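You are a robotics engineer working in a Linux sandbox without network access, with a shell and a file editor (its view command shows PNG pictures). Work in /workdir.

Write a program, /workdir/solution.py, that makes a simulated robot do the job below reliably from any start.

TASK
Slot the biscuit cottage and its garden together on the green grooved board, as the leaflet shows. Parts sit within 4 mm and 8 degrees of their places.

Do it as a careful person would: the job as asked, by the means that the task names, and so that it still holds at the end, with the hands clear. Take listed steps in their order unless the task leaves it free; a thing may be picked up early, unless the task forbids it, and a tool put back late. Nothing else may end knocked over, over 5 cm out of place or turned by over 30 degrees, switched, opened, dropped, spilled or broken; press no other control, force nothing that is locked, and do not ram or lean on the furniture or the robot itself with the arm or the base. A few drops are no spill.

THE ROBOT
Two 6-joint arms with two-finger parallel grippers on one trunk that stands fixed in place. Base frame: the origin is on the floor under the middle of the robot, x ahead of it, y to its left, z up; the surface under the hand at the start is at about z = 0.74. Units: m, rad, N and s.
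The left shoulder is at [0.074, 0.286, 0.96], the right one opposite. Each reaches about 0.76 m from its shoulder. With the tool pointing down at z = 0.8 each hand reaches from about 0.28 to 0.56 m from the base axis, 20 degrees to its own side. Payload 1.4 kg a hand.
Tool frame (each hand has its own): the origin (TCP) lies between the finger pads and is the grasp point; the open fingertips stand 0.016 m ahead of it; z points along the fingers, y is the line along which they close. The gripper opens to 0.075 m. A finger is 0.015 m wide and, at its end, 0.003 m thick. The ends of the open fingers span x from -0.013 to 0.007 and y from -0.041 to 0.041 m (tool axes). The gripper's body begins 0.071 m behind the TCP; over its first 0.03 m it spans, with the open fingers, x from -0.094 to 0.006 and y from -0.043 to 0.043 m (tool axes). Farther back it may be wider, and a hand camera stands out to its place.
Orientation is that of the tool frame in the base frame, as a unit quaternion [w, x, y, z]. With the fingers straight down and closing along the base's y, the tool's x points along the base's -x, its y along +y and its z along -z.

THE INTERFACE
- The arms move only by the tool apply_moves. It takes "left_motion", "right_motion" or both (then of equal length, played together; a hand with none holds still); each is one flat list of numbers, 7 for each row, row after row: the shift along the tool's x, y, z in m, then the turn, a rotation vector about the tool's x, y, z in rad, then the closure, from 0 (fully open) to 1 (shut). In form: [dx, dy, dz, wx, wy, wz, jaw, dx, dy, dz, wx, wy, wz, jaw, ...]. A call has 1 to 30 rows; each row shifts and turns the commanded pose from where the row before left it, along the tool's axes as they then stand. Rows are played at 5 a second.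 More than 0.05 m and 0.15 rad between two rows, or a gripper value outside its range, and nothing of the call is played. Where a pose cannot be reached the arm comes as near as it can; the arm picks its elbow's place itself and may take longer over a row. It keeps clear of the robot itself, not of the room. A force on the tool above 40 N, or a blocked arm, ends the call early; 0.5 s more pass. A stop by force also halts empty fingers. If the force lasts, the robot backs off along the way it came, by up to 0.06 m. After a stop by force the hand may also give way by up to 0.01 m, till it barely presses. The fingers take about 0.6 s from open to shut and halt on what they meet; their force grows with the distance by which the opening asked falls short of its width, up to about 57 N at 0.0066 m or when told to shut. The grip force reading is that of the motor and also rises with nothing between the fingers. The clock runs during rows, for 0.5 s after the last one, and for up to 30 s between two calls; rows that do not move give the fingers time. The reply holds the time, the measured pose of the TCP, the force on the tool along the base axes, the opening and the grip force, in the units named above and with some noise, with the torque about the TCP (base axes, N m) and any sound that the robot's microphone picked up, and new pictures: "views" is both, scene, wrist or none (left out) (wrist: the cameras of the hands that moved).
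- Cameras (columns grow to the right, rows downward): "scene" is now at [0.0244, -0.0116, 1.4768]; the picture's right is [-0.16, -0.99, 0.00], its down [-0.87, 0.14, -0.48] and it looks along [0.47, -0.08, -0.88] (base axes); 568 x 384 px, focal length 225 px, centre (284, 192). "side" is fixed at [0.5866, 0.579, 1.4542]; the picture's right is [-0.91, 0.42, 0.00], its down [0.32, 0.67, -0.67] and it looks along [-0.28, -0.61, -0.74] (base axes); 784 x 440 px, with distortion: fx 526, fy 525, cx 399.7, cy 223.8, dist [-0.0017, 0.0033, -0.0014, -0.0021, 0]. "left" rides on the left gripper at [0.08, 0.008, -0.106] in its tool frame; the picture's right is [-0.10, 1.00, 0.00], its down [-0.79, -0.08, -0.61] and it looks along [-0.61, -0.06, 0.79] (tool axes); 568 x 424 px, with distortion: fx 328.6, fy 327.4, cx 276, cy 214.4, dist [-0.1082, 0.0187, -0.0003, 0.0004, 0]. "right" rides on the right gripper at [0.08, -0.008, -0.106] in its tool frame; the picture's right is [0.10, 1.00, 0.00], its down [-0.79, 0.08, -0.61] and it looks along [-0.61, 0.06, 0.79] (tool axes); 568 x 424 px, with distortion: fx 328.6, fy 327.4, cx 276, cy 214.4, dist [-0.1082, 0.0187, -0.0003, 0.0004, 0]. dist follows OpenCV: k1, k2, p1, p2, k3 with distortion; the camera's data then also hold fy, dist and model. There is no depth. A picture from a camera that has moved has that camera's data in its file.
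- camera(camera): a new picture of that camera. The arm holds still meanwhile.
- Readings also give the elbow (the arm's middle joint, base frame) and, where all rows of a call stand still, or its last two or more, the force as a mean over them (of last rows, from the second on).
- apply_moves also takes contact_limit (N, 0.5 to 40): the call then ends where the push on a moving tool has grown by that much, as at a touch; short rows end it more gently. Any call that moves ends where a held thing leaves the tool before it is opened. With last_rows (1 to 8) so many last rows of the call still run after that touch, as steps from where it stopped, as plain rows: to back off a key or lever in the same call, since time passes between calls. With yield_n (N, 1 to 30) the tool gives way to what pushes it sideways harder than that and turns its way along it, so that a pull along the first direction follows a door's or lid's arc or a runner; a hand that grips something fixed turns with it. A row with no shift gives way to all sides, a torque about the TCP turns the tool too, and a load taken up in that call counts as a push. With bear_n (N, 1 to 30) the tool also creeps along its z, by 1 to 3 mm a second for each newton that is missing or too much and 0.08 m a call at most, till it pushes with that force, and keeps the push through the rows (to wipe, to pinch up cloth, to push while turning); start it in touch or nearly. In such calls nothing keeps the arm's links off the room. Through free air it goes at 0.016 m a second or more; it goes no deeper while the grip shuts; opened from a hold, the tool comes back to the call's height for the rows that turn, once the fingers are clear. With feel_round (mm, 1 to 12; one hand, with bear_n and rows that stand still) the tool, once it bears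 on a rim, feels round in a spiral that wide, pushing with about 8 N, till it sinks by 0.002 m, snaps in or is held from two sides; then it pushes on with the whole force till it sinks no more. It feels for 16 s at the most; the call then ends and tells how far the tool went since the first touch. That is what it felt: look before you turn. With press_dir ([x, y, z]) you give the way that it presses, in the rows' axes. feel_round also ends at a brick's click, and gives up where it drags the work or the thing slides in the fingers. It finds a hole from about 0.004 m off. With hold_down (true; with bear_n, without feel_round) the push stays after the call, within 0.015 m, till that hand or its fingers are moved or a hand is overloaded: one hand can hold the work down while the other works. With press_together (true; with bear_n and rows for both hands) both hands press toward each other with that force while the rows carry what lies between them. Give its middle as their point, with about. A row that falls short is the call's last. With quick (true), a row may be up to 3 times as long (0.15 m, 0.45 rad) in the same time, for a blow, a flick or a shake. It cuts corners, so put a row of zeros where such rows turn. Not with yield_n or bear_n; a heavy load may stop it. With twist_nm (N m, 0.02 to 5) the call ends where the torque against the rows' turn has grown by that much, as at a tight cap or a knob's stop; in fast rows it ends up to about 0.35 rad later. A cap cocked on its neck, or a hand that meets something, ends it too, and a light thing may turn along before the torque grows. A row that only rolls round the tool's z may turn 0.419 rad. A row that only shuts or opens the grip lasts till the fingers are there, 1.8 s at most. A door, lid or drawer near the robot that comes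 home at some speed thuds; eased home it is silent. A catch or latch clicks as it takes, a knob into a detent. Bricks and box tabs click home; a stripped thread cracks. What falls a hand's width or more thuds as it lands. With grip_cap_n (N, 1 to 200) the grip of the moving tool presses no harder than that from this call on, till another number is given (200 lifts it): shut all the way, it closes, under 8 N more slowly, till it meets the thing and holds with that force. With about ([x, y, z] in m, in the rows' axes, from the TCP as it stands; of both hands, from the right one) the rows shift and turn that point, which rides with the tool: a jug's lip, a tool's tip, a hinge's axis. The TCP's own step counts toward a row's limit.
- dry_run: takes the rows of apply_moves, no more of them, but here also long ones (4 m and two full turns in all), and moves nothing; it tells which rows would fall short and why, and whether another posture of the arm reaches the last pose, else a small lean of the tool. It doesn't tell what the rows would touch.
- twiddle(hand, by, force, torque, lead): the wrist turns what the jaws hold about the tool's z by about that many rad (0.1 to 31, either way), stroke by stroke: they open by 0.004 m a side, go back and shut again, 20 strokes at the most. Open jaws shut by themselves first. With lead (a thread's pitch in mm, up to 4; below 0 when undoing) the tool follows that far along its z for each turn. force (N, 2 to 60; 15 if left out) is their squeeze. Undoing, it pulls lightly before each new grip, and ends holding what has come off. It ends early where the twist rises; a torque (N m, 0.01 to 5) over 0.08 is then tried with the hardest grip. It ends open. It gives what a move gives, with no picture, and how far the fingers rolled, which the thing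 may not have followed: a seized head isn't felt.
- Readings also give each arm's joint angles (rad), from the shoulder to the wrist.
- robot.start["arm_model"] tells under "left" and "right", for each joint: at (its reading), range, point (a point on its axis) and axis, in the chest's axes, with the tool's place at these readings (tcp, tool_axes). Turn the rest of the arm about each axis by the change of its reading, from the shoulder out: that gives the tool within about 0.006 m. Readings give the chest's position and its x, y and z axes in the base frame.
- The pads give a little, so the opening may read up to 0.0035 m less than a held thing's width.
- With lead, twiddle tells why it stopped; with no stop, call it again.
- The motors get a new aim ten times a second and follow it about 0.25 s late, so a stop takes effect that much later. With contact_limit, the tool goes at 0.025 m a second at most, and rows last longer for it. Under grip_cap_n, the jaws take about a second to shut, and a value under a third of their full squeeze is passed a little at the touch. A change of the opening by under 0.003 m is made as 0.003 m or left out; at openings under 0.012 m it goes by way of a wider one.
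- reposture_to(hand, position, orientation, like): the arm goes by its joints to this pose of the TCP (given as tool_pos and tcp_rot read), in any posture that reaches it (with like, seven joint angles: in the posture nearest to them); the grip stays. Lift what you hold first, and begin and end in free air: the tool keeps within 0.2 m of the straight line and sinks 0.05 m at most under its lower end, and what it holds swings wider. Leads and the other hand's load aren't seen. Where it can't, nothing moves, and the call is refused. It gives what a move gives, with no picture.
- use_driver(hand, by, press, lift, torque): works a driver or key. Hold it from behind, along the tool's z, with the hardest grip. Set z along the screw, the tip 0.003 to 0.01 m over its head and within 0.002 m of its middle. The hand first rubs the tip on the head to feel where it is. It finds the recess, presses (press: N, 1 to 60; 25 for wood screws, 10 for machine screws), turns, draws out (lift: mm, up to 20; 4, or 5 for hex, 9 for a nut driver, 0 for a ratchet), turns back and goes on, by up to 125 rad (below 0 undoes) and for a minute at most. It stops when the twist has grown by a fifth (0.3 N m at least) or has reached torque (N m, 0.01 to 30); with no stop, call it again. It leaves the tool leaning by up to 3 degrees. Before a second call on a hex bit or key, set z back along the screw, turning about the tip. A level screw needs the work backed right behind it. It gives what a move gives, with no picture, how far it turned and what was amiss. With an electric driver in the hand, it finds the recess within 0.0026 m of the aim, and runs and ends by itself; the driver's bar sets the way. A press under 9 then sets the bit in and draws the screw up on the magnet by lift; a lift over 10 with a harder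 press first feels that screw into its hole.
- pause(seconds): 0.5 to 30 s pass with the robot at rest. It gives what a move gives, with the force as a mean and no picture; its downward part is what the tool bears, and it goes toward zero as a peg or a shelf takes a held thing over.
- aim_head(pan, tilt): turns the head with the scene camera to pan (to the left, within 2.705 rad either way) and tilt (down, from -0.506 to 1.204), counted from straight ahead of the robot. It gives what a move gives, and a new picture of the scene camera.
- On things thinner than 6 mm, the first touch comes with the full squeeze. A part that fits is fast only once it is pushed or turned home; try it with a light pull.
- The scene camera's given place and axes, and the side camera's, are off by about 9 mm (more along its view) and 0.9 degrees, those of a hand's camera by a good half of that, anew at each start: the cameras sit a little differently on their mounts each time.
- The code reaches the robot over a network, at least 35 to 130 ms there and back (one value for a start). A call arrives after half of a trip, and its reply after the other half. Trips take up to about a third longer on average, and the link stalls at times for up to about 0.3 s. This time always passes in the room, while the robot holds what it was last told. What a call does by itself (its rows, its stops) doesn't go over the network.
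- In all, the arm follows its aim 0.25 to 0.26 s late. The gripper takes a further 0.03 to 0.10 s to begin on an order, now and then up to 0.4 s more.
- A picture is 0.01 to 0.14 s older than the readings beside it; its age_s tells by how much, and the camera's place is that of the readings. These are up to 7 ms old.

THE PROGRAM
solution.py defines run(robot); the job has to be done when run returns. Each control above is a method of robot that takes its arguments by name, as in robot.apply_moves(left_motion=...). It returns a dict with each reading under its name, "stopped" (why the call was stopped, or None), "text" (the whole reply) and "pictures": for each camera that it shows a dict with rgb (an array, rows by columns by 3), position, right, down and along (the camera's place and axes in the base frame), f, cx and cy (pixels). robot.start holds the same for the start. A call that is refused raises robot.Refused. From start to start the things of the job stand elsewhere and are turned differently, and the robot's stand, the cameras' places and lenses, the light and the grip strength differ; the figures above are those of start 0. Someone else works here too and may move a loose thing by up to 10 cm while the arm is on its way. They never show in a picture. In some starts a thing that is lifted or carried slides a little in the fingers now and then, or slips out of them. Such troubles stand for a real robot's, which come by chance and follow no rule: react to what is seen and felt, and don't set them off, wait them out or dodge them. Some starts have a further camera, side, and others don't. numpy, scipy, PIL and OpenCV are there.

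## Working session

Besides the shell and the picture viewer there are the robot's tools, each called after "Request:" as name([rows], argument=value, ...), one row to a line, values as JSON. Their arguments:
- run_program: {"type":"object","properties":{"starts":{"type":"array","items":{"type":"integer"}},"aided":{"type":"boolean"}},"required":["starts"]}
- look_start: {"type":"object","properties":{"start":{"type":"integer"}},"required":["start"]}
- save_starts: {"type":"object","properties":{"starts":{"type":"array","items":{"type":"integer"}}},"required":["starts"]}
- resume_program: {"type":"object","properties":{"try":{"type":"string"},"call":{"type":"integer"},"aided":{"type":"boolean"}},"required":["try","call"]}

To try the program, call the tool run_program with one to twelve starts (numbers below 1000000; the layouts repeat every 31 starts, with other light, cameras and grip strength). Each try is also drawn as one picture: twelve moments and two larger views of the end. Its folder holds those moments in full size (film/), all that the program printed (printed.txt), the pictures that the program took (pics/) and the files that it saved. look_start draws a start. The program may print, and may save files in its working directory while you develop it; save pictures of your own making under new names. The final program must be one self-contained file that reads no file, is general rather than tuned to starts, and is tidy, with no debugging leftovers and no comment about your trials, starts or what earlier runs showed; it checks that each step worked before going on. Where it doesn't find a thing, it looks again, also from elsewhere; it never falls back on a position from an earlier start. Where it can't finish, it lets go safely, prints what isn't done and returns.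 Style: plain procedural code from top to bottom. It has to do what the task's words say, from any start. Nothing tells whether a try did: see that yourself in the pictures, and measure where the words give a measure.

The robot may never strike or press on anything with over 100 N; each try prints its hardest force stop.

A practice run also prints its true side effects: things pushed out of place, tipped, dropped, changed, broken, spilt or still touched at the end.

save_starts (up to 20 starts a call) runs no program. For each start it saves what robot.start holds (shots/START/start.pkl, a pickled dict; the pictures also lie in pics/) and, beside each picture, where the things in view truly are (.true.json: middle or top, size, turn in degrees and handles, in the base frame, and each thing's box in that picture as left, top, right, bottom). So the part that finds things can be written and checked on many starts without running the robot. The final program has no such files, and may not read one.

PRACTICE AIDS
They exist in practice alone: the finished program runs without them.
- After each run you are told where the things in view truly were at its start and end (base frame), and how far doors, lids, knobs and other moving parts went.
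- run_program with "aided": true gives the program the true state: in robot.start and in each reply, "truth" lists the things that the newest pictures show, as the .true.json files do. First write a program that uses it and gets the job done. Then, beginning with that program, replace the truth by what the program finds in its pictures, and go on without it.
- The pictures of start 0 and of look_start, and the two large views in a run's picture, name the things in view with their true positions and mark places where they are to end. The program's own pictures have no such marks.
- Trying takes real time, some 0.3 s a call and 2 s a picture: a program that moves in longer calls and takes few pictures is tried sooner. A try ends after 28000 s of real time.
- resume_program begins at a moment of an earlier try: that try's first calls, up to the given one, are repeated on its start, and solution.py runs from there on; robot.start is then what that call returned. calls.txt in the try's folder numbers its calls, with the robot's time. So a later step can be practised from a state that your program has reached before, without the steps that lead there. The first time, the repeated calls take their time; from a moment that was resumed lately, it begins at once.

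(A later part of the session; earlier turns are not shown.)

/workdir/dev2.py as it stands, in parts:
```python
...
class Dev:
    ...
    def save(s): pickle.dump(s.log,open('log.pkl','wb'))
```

View /workdir/v/o.png

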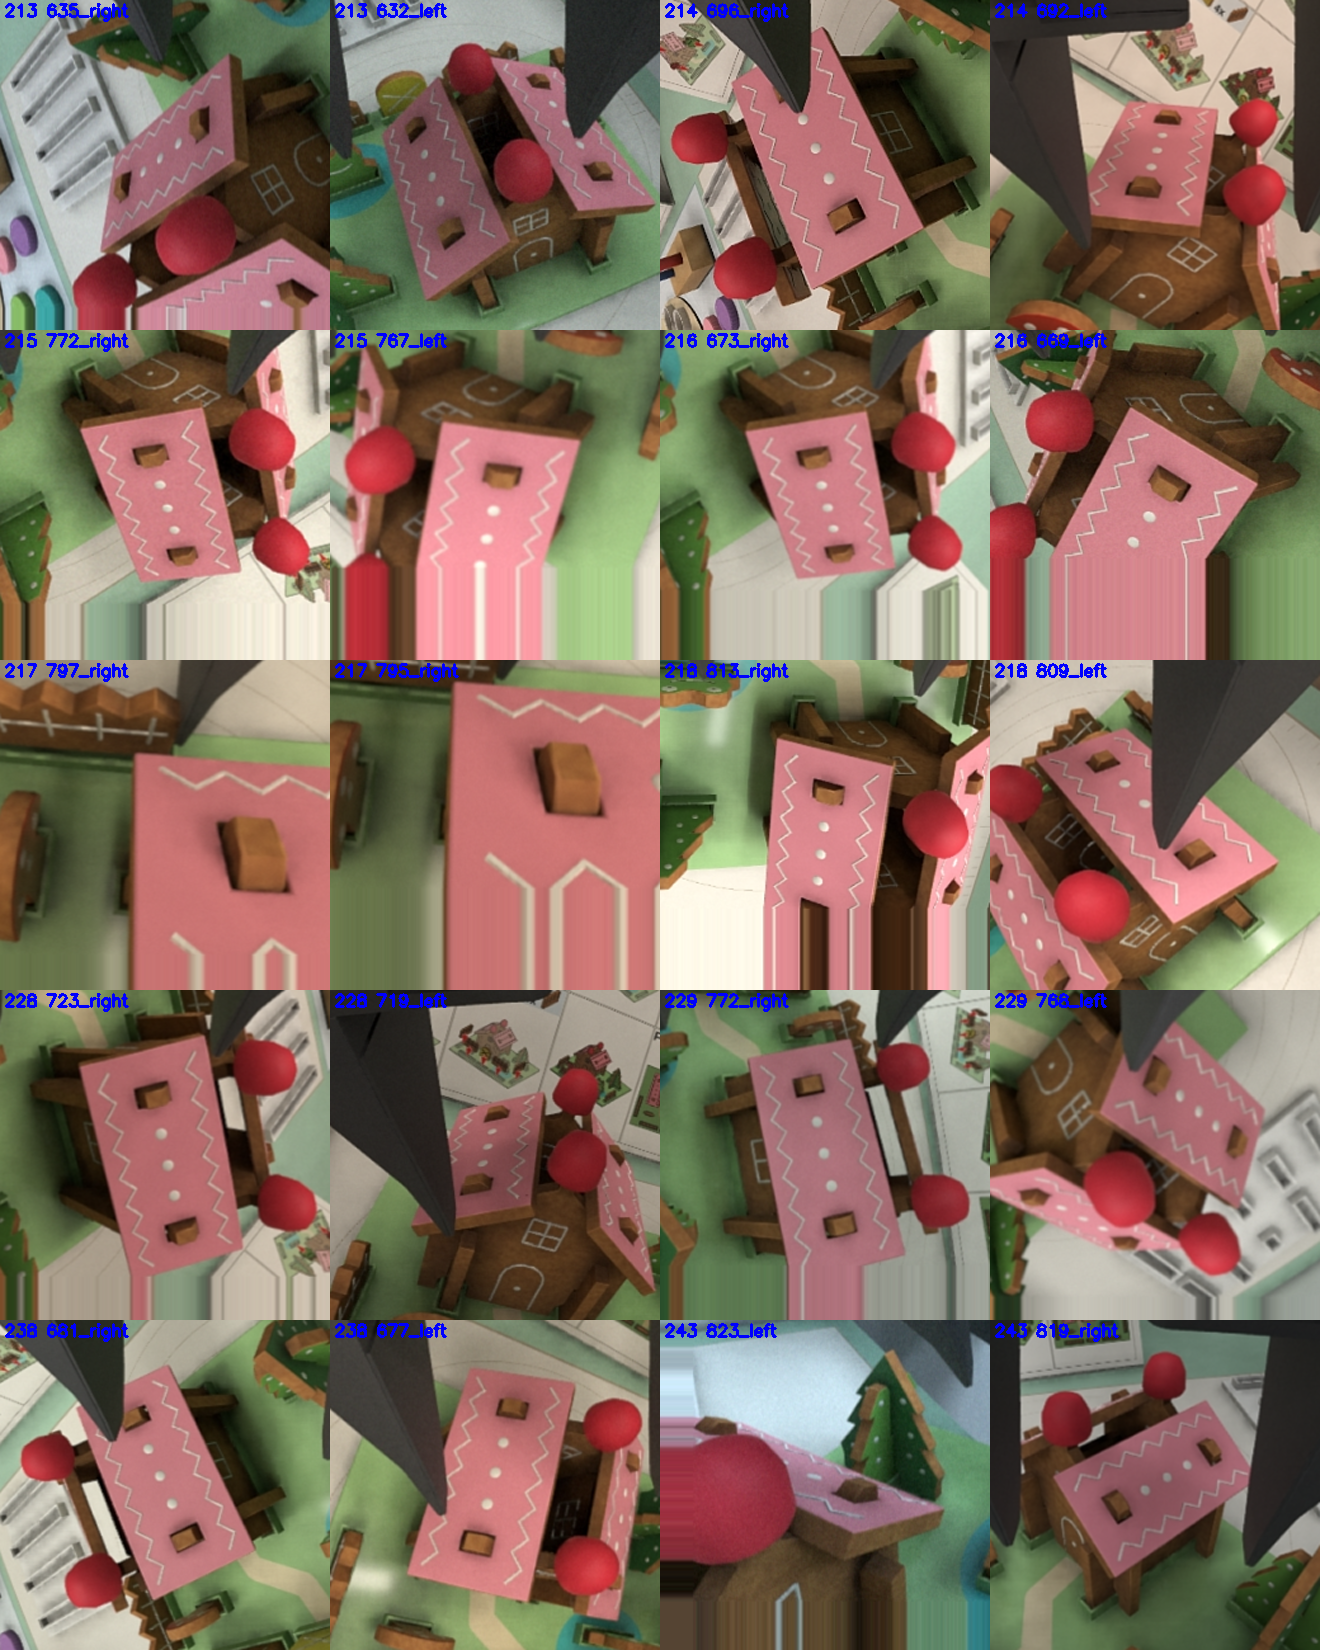

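View /workdir/runs/079_start217/film.png

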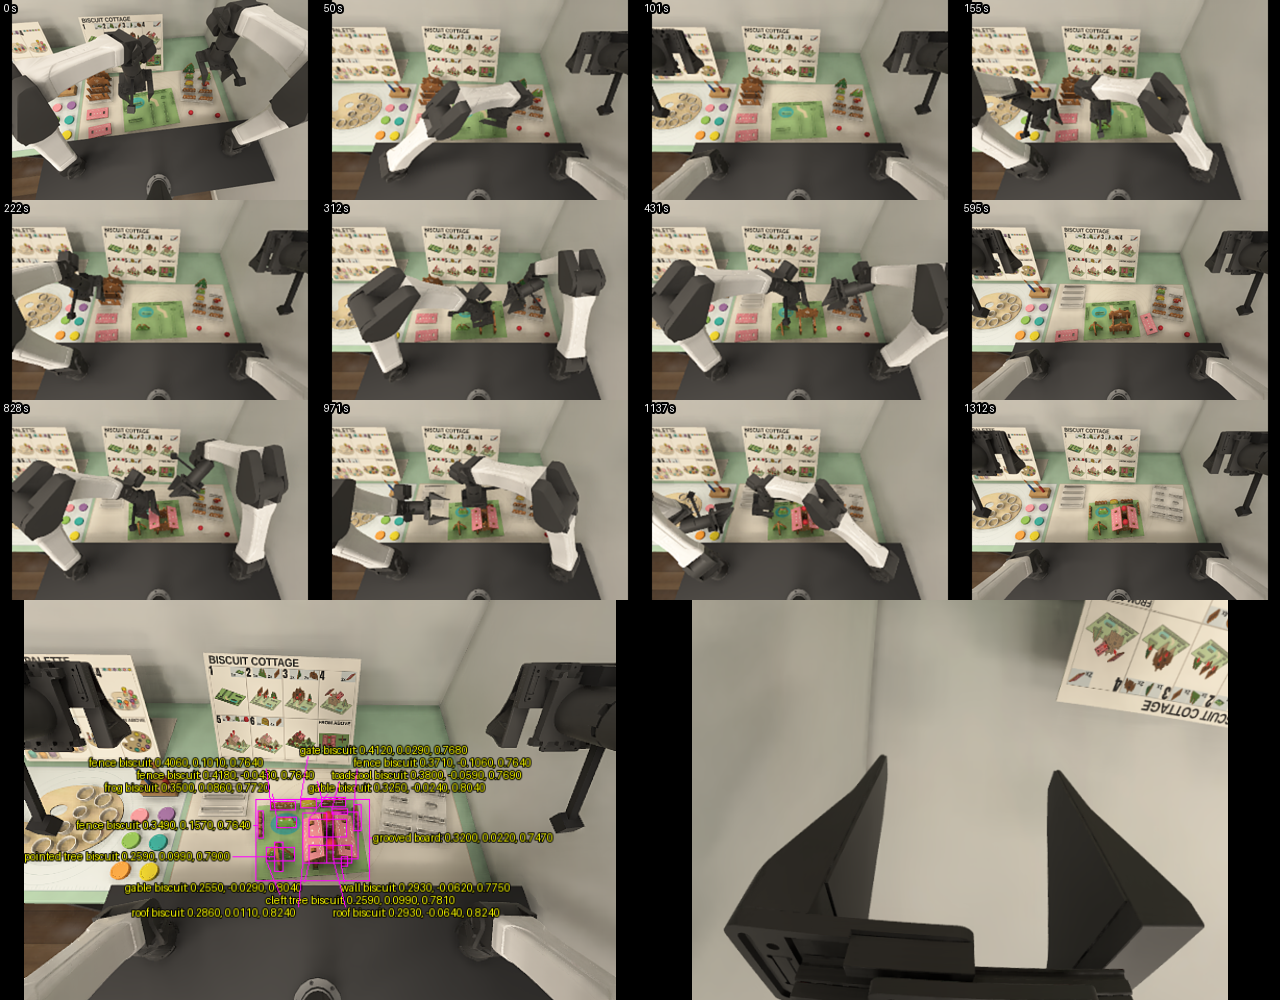

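View /workdir/runs/079_start243/film.png

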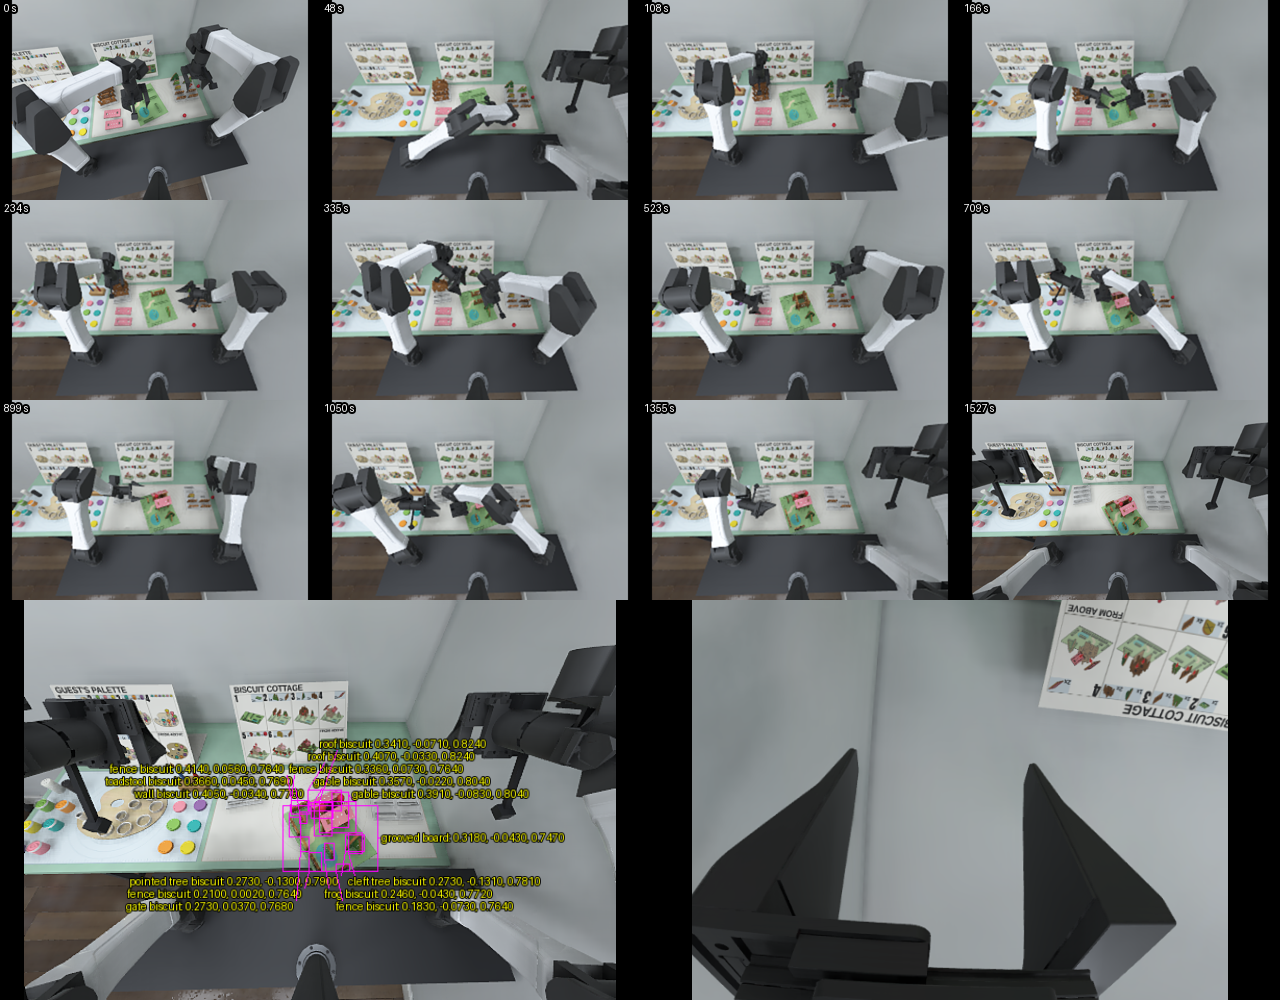

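```bash
cd /workdir; echo; head -3 runs/079_start243/calls.txt | cut -c1-300; ls runs/079_start243; ls runs/079_start243/film
```

```text
1 4.1 s apply_moves
2 7.0 s apply_moves
3 8.2 s aim_head
calls.txt
film
film.png
pics
printed.txt
solution.py
00_0s.png
01_48s.png
02_108s.png
03_166s.png
04_234s.png
05_335s.png
06_523s.png
07_709s.png
08_899s.png
09_1050s.png
10_1355s.png
11_1527s.png
```

```bash
cd /workdir; grep -n "def \|^[A-Z_]* *=" src/j_job.py src/k_run.py | cut -c1-150
```

```text
src/j_job.py:3:IN_HAND = spread(1.5, 0.6, 1.5, 0.6, 2, 0.6)
src/j_job.py:4:SLIDES = (spread(4, 0.3, 4, 0.5, 6, 0.5), spread(10, 0.5, 10, 2, 18, 2))
src/j_job.py:5:PRESSED = spread(0.7, 0.2, 0.7, 0.4, 4, 0.4)
src/j_job.py:9:def jostle(world, plate):
src/j_job.py:15:def standoff(world, hand, name, tool, opening):
src/j_job.py:35:def zero_jaws(world, hand):
src/j_job.py:42:def squeeze(world, hand, grip, kind):
src/j_job.py:59:def holding(world, hand, grip):
src/j_job.py:64:def still_there(world, hand, name):
src/j_job.py:71:def take(world, plan):
src/j_job.py:109:def target_of(world, seat):
src/j_job.py:114:def offset_from(world, name, target, way):
src/j_job.py:122:def line_up(world, hand, name, seat, way):
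src/j_job.py:136:def lower(world, hand, name, seat, way):
src/j_job.py:168:def look_at_held(world, cameras, name, group, slacks):
src/j_job.py:178:def has_stayed(world, name, seat, camera):
src/j_job.py:193:def let_go(world, hand, grip, name, seat, camera):
src/j_job.py:205:def sought(seat, stalls):
src/j_job.py:211:def set_in(world, hand, grip, name, seat):
src/j_job.py:251:def station_for_held(world, hand, grip, name, seats):
src/j_job.py:256:def deliver(world, plan):
src/j_job.py:285:RAKE_OPENING = {"board": 2 * MM, "roof": 66 * MM, "gumdrop": 11 * MM}
src/j_job.py:286:RAKE_SLACK = {"board": 6 * MM, "roof": 3 * MM, "gumdrop": 6 * MM}
src/j_job.py:287:SLIDE_LENGTHS = {"board": (0.04, 0.08), "roof": (0.05, 0.08), "gumdrop": (0.04, 0.07, 0.11, 0.15, 0.2)}
src/j_job.py:291:def rake_options(kind, axis):
src/j_job.py:323:def above(tool):
src/j_job.py:327:def plan_rake(world, name, axis, distance):
src/j_job.py:343:def rake(world, name, axis, distance):
src/j_job.py:372:def free_slides(world, name):
src/j_job.py:396:def hardship(world, kind, sources, targets):
src/j_job.py:402:def ease_reach(world, kind, names, place):
src/j_job.py:427:def return_board(world):
src/k_run.py:3:def open_work(world, kind):
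src/k_run.py:16:def build(world, kind):
src/k_run.py:42:def review(world):
src/k_run.py:58:def clear_hands(world):
src/k_run.py:72:def assemble(world):
src/k_run.py:84:def run(robot):
```

```bash
cd /workdir; sed -n 283,460p src/j_job.py; cat src/k_run.py
```

```text
# ---------------------------------------------------------------- sliding things into reach

RAKE_OPENING = {"board": 2 * MM, "roof": 66 * MM, "gumdrop": 11 * MM}
RAKE_SLACK = {"board": 6 * MM, "roof": 3 * MM, "gumdrop": 6 * MM}
SLIDE_LENGTHS = {"board": (0.04, 0.08), "roof": (0.05, 0.08), "gumdrop": (0.04, 0.07, 0.11, 0.15, 0.2)}
MOST_DRAWN, AWKWARD, HOPELESS = 0.045, 2.5, 10


def rake_options(kind, axis):
    """Where in a thing's frame the fingertips can slide it along this axis: behind a rail of the board, in a
    roof's two holes, or low down behind a gumdrop. Each option is a tool pose and its cost.

    A gumdrop is best cradled between both tips, side by side."""
    fingers = skin_of([{"pose": shift(y=side * RAKE_OPENING[kind] / 2), "solids": FINGERS[side]} for side in (-1, 1)])
    across, ball = np.cross(UP, axis), kind == "gumdrop"
    for lean, tilt, heading in product(np.arange(-50, 51, 10) if ball else np.arange(-30, 31, 15),
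                                       np.arange(-70, 71, 5) if ball else [0], (0, 90, 180, 270)):
        tool = (turn(*axis * tilt * DEG) @ turn(*across * lean * DEG)
                @ turn(z=np.arctan2(axis[1], axis[0]) + heading * DEG) @ DOWN)
        cost, tips = (lean ** 2 + tilt ** 2) * DEG ** 2, carry(tool, fingers)
        floor = tips[:, 2].min()
        tips = tips[tips[:, 2] < floor + {"board": 9, "roof": 1, "gumdrop": 20}[kind] * MM]
        ahead = tips @ axis + ball * np.interp((tips[:, 2] - floor) / MM + 3, *GUMDROP.T[::-1]) * MM
        touch = tips[ahead > ahead.max() - 2 * MM].mean(0)
        middle = touch - tool[:3, 1] * (touch @ tool[:3, 1]) * ball * (heading % 180 == 0)
        front = axis * ahead.max() + across * (middle @ across) + UP * floor
        if kind == "board":
            for rail in SHAPES["board"][1:1 + len(BOARD_GROOVES)]:
                low, high = np.sort(carry(rail["frame"], rail["box"]), 0)
                point = np.clip(-axis, low + 7 * MM * np.abs(across), high - 7 * MM * np.abs(across))
                behind = point + 2.5 * MM * UP - RAKE_SLACK[kind] * axis
                yield shift(*behind - front) @ tool, cost + abs(point @ across) / 0.02
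        elif kind == "roof" and abs(tool[0, 1]) > 0.99:
            yield shift(*3 * MM * UP - front) @ tool, cost
        elif ball and touch[2] - floor < 14 * MM and touch @ tool[:3, 2] > 0:
            for aside in (0, -3, 3):
                behind = (3 * UP + aside * across) * MM - RAKE_SLACK[kind] * axis
                yield shift(*behind - front) @ tool, cost + heading % 180 / 90 + abs(aside) / 4


def above(tool):
    return shift(z=0.014) @ tool @ shift(z=-0.025)


def plan_rake(world, name, axis, distance):
    """Each hand and tool pose, in the thing's frame, with the room to slide it so far along this axis; best first."""
    kind, pose, options = world["things"][name]["kind"], pose_of(world, name), []
    with_it, without_it = surroundings(world, []), surroundings(world, [name, *children(world, name)])
    stroke = [shift(*axis * far) for far in np.arange(distance + RAKE_SLACK[kind], 0, -0.02)]
    for (tool, cost), hand in product(rake_options(kind, axis), HANDS):
        effort = max(strain(world, hand, pose @ each) for each in (tool, stroke[0] @ tool, above(tool)))
        options.append((cost + effort, hand, tool))
    for cost, hand, tool in sorted(options, key=lambda option: option[0]):
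        shoulder = shoulder_of(world, hand)
        checks = [(above(tool), with_it, 6 * MM), (tool, without_it if kind == "roof" else with_it, MM)]
        if cost < np.inf and all(arm_gap(world, around, hand, joints_for(shoulder, pose @ each), RAKE_OPENING[kind]) > least
                                 for each, around, least in checks + [(step @ tool, without_it, 2 * MM) for step in stroke]):
            yield hand, tool


def rake(world, name, axis, distance):
    """Slides a thing along one of its own axes with the fingertips and looks where it went; False if no hand gets there."""
    kind, planned = world["things"][name]["kind"], pose_of(world, name)
    for hand, tool in islice(plan_rake(world, name, axis, distance), 4):
        if travel(world, hand, joints_for(shoulder_of(world, hand), planned @ above(tool)), RAKE_OPENING[kind]):
            break
    else:
        return False
    if not still_there(world, hand, name):
        return seek(world, name)
    pose = pose_of(world, name)
    way, start = pose[:3, :3] @ axis, pose @ tool
    if (np.linalg.norm((pose - planned)[:3, 3]) < 8 * MM and reach(world, hand, shift(z=0.014) @ start, 1.5 * MM)
            and reach(world, hand, start, 1.2 * MM, 2)):
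        for far in np.linspace(0, distance + RAKE_SLACK[kind], int(distance / 0.025) + 3)[1:]:
            lag = glide(world, hand, shift(*way * far) @ start, 4 * MM) and far - (pose_of(world, hand) - start)[:3, 3] @ way
            if not lag or lag > 0.025:
                break
        else:
            play(world, hand, [shift(*way * lag) @ world["aim"][hand]], 4 * MM)
    moved = way * max((pose_of(world, hand) - start)[:3, 3] @ way - RAKE_SLACK[kind], 0)
    relax(world, hand)
    world["drawn"] += moved * (name == "board")
    lay_down(world, name, shift(*moved) @ pose)
    for clear in (shift(*0.012 * UP - 4 * MM * way) @ pose_of(world, hand), shift(*moved) @ pose @ above(tool)):
        glide(world, hand, clear)
    return still_there(world, hand, name) or seek(world, name)


def free_slides(world, name):
    """The straight slides of a thing that bump into nothing and that a hand can do, as axis and distance.

    Those that end most in the open come first."""
    kind, pose, group = world["things"][name]["kind"], pose_of(world, name), [name, *children(world, name)]
    skin, around, slides = skin_of(bodies_of(world, group))[::5], surroundings(world, group), []
    least = min(gap(around, skin, np.zeros(len(skin))) - MM, 4 * MM)
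    if kind == "gumdrop":
        axes = [turn(z=angle)[:3, 0] @ pose[:3, :3] for angle in np.arange(0, 360, 5) * DEG]
    else:
        axes = [turn(z=angle)[:3, 0].round() for angle in np.arange(0, 360, 90) * DEG]
    for number, axis in enumerate(axes):
        for distance in SLIDE_LENGTHS[kind]:
            swept = np.concatenate([skin + pose[:3, :3] @ axis * far for far in np.arange(distance, 0, -0.01)])
            end = carry(pose, axis * distance)
            if end[0] < min(world["front"] + 0.03, pose[0, 3]) or gap(around, swept, np.zeros(len(swept))) < least:
                break
            crowding = max(0.07 - around["things"].query(end)[0], 0) + 2 * max(0.06 - end[1] + world["wall"], 0)
            slides.append((crowding + abs(end[0] - 0.35) / 4 + distance / 6, number, distance))
    possible = cache(lambda number, distance: any(plan_rake(world, name, axes[number], distance)))
    return ((axes[number], distance) for _, number, distance in sorted(slides)
            if possible(number, 0.0) and possible(number, distance))


def hardship(world, kind, sources, targets):
    """The cost of the best move between these seats, up to a limit."""
    plan = plan_move(world, kind, sources, targets)
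    return min(plan["cost"], HOPELESS) if plan else HOPELESS


def ease_reach(world, kind, names, place):
    """Slides a part that is hard to pick up, or else the board, to where the hands do better; False if nothing helps."""
    targets, sources = seats_for(kind, place), seats_of(world, names)
    loose = [name for name in names if kind in RAKE_OPENING and world["things"][name]["parent"] is None]
    picking = hardship(world, kind, sources, sources) if loose else 0
    stuck = picking > DETOUR
    for name in [*loose, "board"] if picking == HOPELESS else loose if stuck else ["board"]:
        thing, options = world["things"][name], []
        home = thing["local"]
        for axis, distance in chain([(UP, 0.0)], islice(free_slides(world, name), 8)):
            thing["local"] = home @ shift(*axis * distance)
            sources = seats_of(world, [name] if name in loose else names)
            hard_end = sources if stuck else targets
            cost = min(hardship(world, kind, sources, targets), hardship(world, kind, hard_end, hard_end) + 2 * DETOUR)
            thing["local"] = home
            too_far = name == "board" and np.linalg.norm(world["drawn"] + home[:3, :3] @ axis * distance) > MOST_DRAWN
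            options.append((cost + (0.7 + too_far if distance else 0), axis, distance))
            if stuck and cost < 1:
                break
        for cost, axis, distance in sorted(options[1:], key=lambda option: option[0]):
            if cost < options[0][0] and rake(world, name, axis, distance):
                return True
    return False


def return_board(world):
    """Slides the board back to within a few centimetres of where it was, as long as that makes headway."""
    away = np.inf
    while MOST_DRAWN < np.linalg.norm(world["drawn"]) < away - 5 * MM:
        drawn, away = world["drawn"] @ pose_of(world, "board")[:3, :3], np.linalg.norm(world["drawn"])
        axis = -np.sign(drawn) * (np.abs(drawn) == np.abs(drawn).max())
        rake(world, "board", axis, min(abs(drawn @ axis) - 0.02, 0.07))
# ---------------------------------------------------------------- the job

def open_work(world, kind):
    """The places of this kind that are not yet filled, and the parts that are not yet in a place."""
    places, names = [], [name for name, thing in world["things"].items() if thing["kind"] == kind]
    for place in PLACES[kind]:
        there = [name for name in names if world["things"][name]["parent"] == "board"
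                 and sits_at(world, name, pose_of(world, "board") @ place)]
        if there:
            names.remove(there[0])
        else:
            places.append(place)
    return places, names


def build(world, kind):
    """Fills the places of one kind of part; True once all are filled.

    A fallen part comes first, then the place for which something has been slid into reach, then the hardest."""
    world["failed"], eased = [], None
    for _ in range(2 * len(PLACES[kind]) + 10):
        places, names = open_work(world, kind)
        hands_full = any(children(world, hand) for hand in HANDS)
        if not places or hands_full or any(missing(world, name) for name in ["board", *names]):
            break
        mind_wall(world)
        fallen = [name for name in names if has_fallen(world["things"][name])]
        plans = [plan_route(world, kind, fallen[:1] or names, place) for place in places]
        costs = [plan["cost"] if plan else np.inf for plan in plans]
        order = sorted(range(len(places)), key=lambda i: costs[i] if fallen else -np.inf if places[i] is eased else -costs[i])
        if costs[order[0]] > AWKWARD and not fallen and ease_reach(world, kind, names, places[order[0]]):
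            eased = places[order[0]]
            continue
        plan = next((plans[i] for i in order if plans[i]), None)
        if plan is None:
            break
        if not (take(world, plan) and deliver(world, plan)):
            world["failed"].append(plan)
    return not open_work(world, kind)[0]


def review(world):
    """Looks the work over from both sides, and searches for any part that is plainly no longer where it was set."""
    names = [name for name in children(world, "board") if world["things"][name]["kind"] not in COVERED]
    shares, seats = {name: [] for name in names}, seats_of(world, names)
    for hand in HANDS:
        if watch(world, hand, showing(world, "board"), (0.22, 0.3), (40, 70)):
            view = look(world, hand)
            if fits(track(world, view, "board", NUDGED)):
                for name, seen in shares.items():
                    seen += [share for share in [track(world, view, name, UNSETTLED)] if share is not None]
        park(world, hand)
    for (name, seen), seat in zip(shares.items(), seats):
        if not (fits(max(seen, default=None)) and in_place(world, name)):
            has_stayed(world, name, dict(seat, likeness=np.eye(4)), nearest_first(pose_of(world, name)[:3, 3])[0])


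def clear_hands(world):
    """Puts down on the table whatever a hand still holds, and draws both hands back."""
    for hand in HANDS:
        for name in children(world, hand):
            grip = grip_at(inv(world["things"][name]["local"]), world["reading"][hand + "_grip_width"] / MM, 0)
            station = station_for_held(world, hand, grip, name, dumping_seats(world, name))
            if station:
                travel(world, hand, joints_for(shoulder_of(world, hand), shift(z=2 * MM) @ station["tools"][0]))
            world["things"][name].update(parent=None, local=pose_of(world, name))
            set_opening(world, hand, opening_for(grip, 4 * MM))
            play(world, hand, [])
    park_both(world)


def assemble(world):
    """Follows the leaflet step by step, then looks the work over and mends what has come out of place."""
    if not survey(world):
        print("Not done: the board or some of the kit was not found.")
    elif all(build(world, kind) for kind in ORDER):
        return_board(world)
        review(world)
        for kind in ORDER:
            if kind not in COVERED:
                build(world, kind)


def run(robot):
    world = new_world(robot)
    for stage in (assemble, clear_hands):
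        try:
            stage(world)
        except robot.Refused as refusal:
            print("The robot refused a call:", refusal)
    for kind in ORDER:
        if open_work(world, kind)[0]:
            print(f"Not done: {len(open_work(world, kind)[0])} x {kind} not in place.")
```

```bash
cd /workdir; python3 - <<'E'
from PIL import Image, ImageDraw
import glob
fs=sorted(glob.glob('runs/079_start243/pics/*scene*.png'))
print(len(fs),[f.split('/')[-1][:3] for f in fs])
fs=sorted(glob.glob('runs/079_start243/film/*.png'))[1:]
ims=[Image.open(f).convert('RGB') for f in fs]
print(ims[0].size)
W,H=ims[0].size
out=Image.new('RGB',(4*400,3*330))
for i,(f,im) in enumerate(zip(fs,ims)):
    c=im.crop((int(W*.36),int(H*.36),int(W*.36)+200,int(H*.36)+165)).resize((400,330),Image.LANCZOS)
    d=ImageDraw.Draw(c); d.text((4,4),f.split('/')[-1],fill=(0,0,255))
    for g in range(0,400,50): d.line([(g,0),(g,6)],fill='red')
    d.line([(200,0),(200,330)],fill=(255,255,0)); d.line([(0,165),(400,165)],fill=(255,255,0))
    out.paste(c,((i%4)*400,(i//4)*330))
out.save('v/o.png')
E
```

```text
4 ['000', '004', '005', '350']
(640, 400)
```

View /workdir/v/o.png

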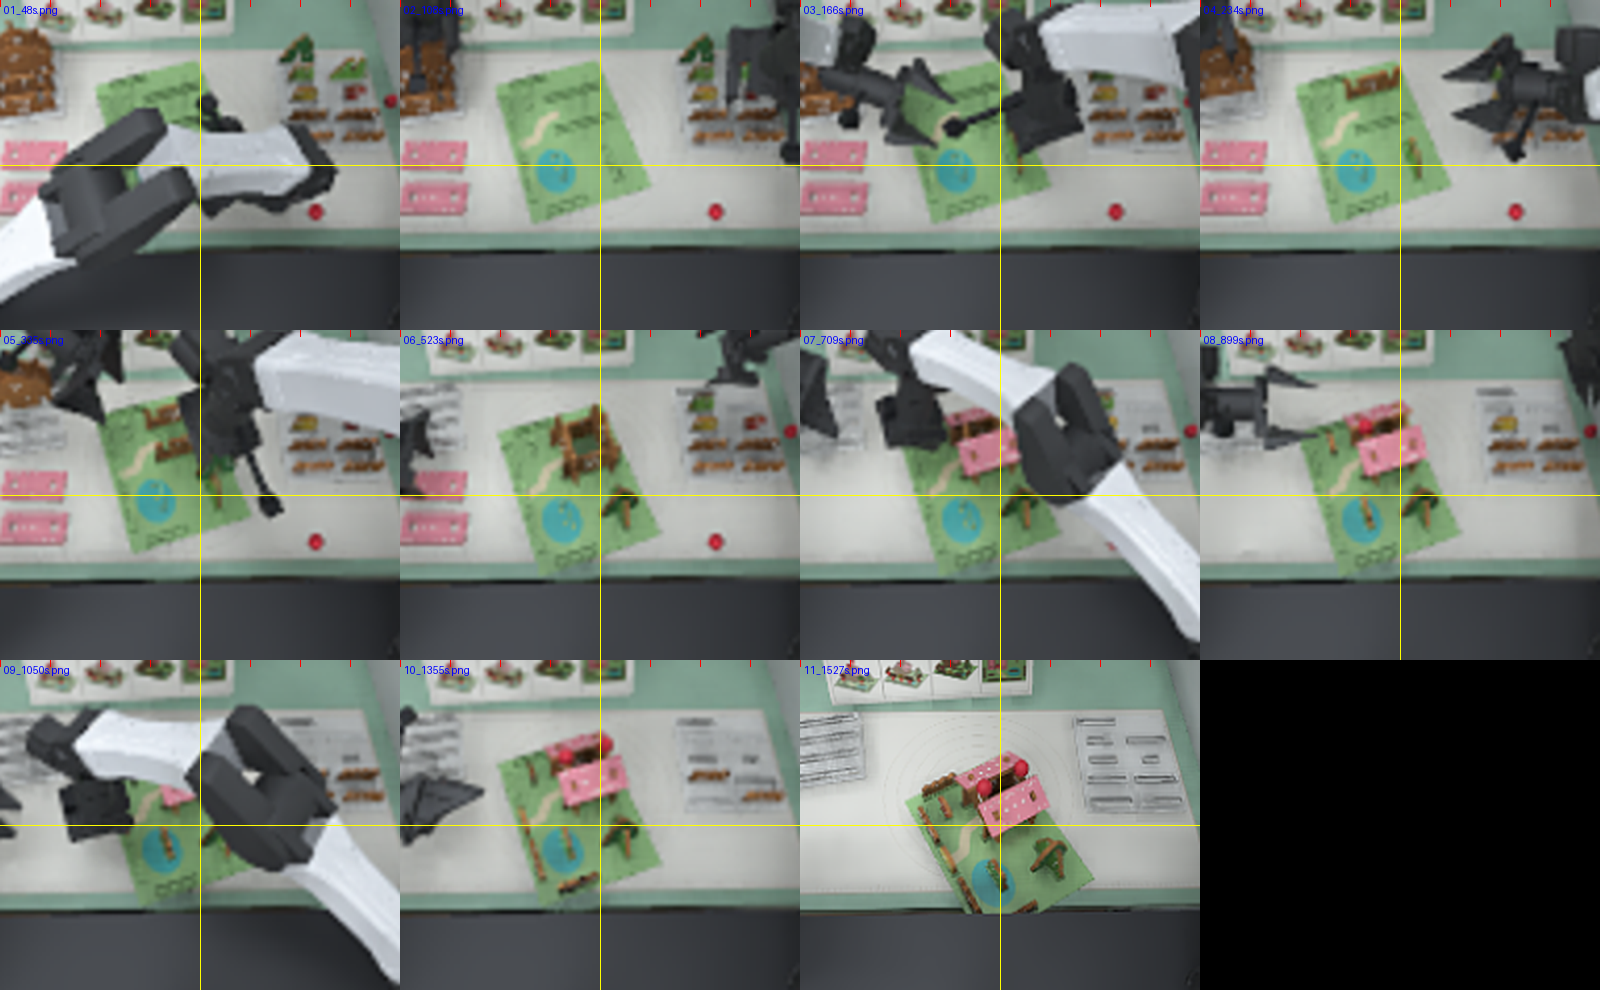

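```bash
cd /workdir; ls runs/079_start243/pics | head -6; awk '$2>1340' runs/079_start243/calls.txt | head -3; awk '$2>335' runs/079_start243/calls.txt | head -1;  awk '$2>523' runs/079_start243/calls.txt | head -1; tail -1 runs/079_start243/calls.txt; ls runs/079_start243/pics/*.png | wc -l; ls runs/079_start243/pics/*.png | tail -50 | xargs -n1 basename | tr '\n' ' '; cat v/lp.py | head -30
```

```text
000_left.json
000_left.png
000_right.json
000_right.png
000_scene.json
000_scene.png
681 1354.6 s apply_moves
682 1361.5 s apply_moves
683 1361.6 s camera
151 335.1 s camera
273 523.5 s apply_moves
768 1526.6 s apply_moves
203
642_right.png 644_right.png 646_right.png 653_left.png 658_left.png 659_right.png 661_right.png 663_right.png 665_right.png 671_left.png 675_left.png 676_right.png 678_right.png 680_right.png 682_right.png 684_right.png 686_right.png 688_right.png 694_left.png 698_left.png 702_right.png 716_left.png 717_right.png 719_right.png 721_right.png 723_right.png 728_left.png 729_left.png 730_right.png 733_left.png 737_left.png 752_left.png 754_right.png 768_left.png 769_right.png 771_right.png 777_left.png 780_left.png 783_right.png 793_right.png 795_right.png 797_right.png 799_right.png 801_right.png 803_right.png 811_right.png 815_right.png 819_right.png 821_right.png 823_left.png """lp.py RUN n1 n2..: pictures by their index in log.pkl"""
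import cv2,numpy as np,glob,sys,pickle
sys.path.insert(0,'/workdir')
L=pickle.load(open(glob.glob(f'/workdir/runs/{sys.argv[1]}*/log.pkl')[0],'rb'));ims=[]
for n in sys.argv[2:]:
    e=L[int(n)];im=cv2.imdecode(e['pic']['rgb'],1)[...,::-1];im=im if e['camera']=='scene' else im[::-1,::-1]
    im=cv2.resize(im,(500,374)).copy();cv2.putText(im,n+e['camera'],(5,20),0,.7,(0,255,255),2);ims.append(im)
while len(ims)%3: ims.append(ims[0]*0)
cv2.imwrite('/workdir/v/o.png',np.vstack([np.hstack(ims[i:i+3]) for i in range(0,len(ims),3)]))
```

```bash
cd /workdir; python3 - <<'E'
import cv2,numpy as np,glob
fs=[f for f in sorted(glob.glob('runs/079_start243/pics/*.png')) if int(f.split('/')[-1][:3])>=728][:20]
ims=[]
for f in fs:
    im=cv2.imread(f)[::-1,::-1]; im=cv2.resize(im,(340,254)).copy(); cv2.putText(im,f.split('/')[-1][:-4],(5,20),0,.6,(0,255,255),2); ims.append(im)
while len(ims)%5: ims.append(ims[0]*0)
cv2.imwrite('v/o.png',np.vstack([np.hstack(ims[i:i+5]) for i in range(0,len(ims),5)]))
E
```

```text
(no output)
```

View /workdir/v/o.png

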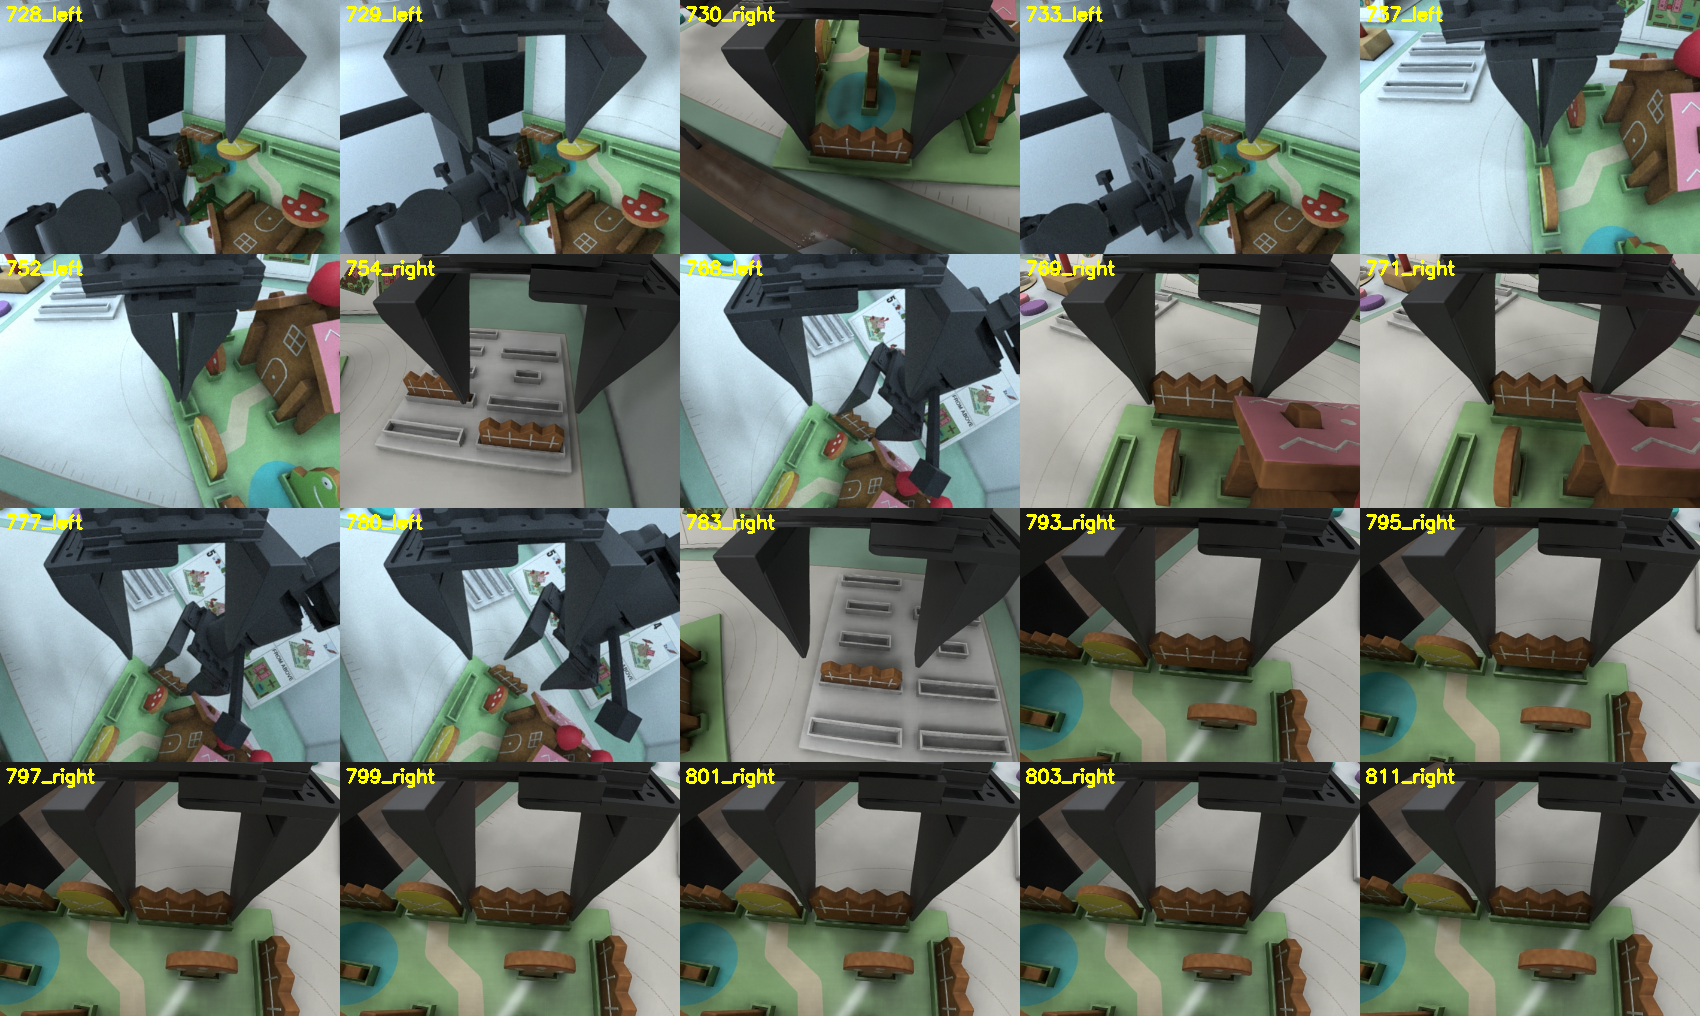

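```bash
cd /workdir; python3 - <<'E'
import cv2,numpy as np,glob
fs=[f for f in sorted(glob.glob('runs/079_start243/pics/*.png')) if 160<=int(f.split('/')[-1][:3])<=300]
print(len(fs))
fs=fs[:36]
ims=[]
for f in fs:
    im=cv2.imread(f)[::-1,::-1]; im=cv2.resize(im,(284,212)).copy(); cv2.putText(im,f.split('/')[-1][:-4],(5,20),0,.6,(0,255,255),2); ims.append(im)
while len(ims)%6: ims.append(ims[0]*0)
cv2.imwrite('v/o.png',np.vstack([np.hstack(ims[i:i+6]) for i in range(0,len(ims),6)]))
E
grep -n '"front"' src/*.py | cut -c1-200
```

```text
25
src/g_plan.py:304:    return [seat_at(None, shift(world["front"] + x, y, TABLE_Z) @ turn(z=heading * DEG) @ rest, 0.0, cost)
src/i_look.py:367:    world["front"] = skin_of(bodies_of(world, children(world, None)))[:, 0].min()
src/j_job.py:387:            if end[0] < min(world["front"] + 0.03, pose[0, 3]) or gap(around, swept, np.zeros(len(swept))) < least:
```

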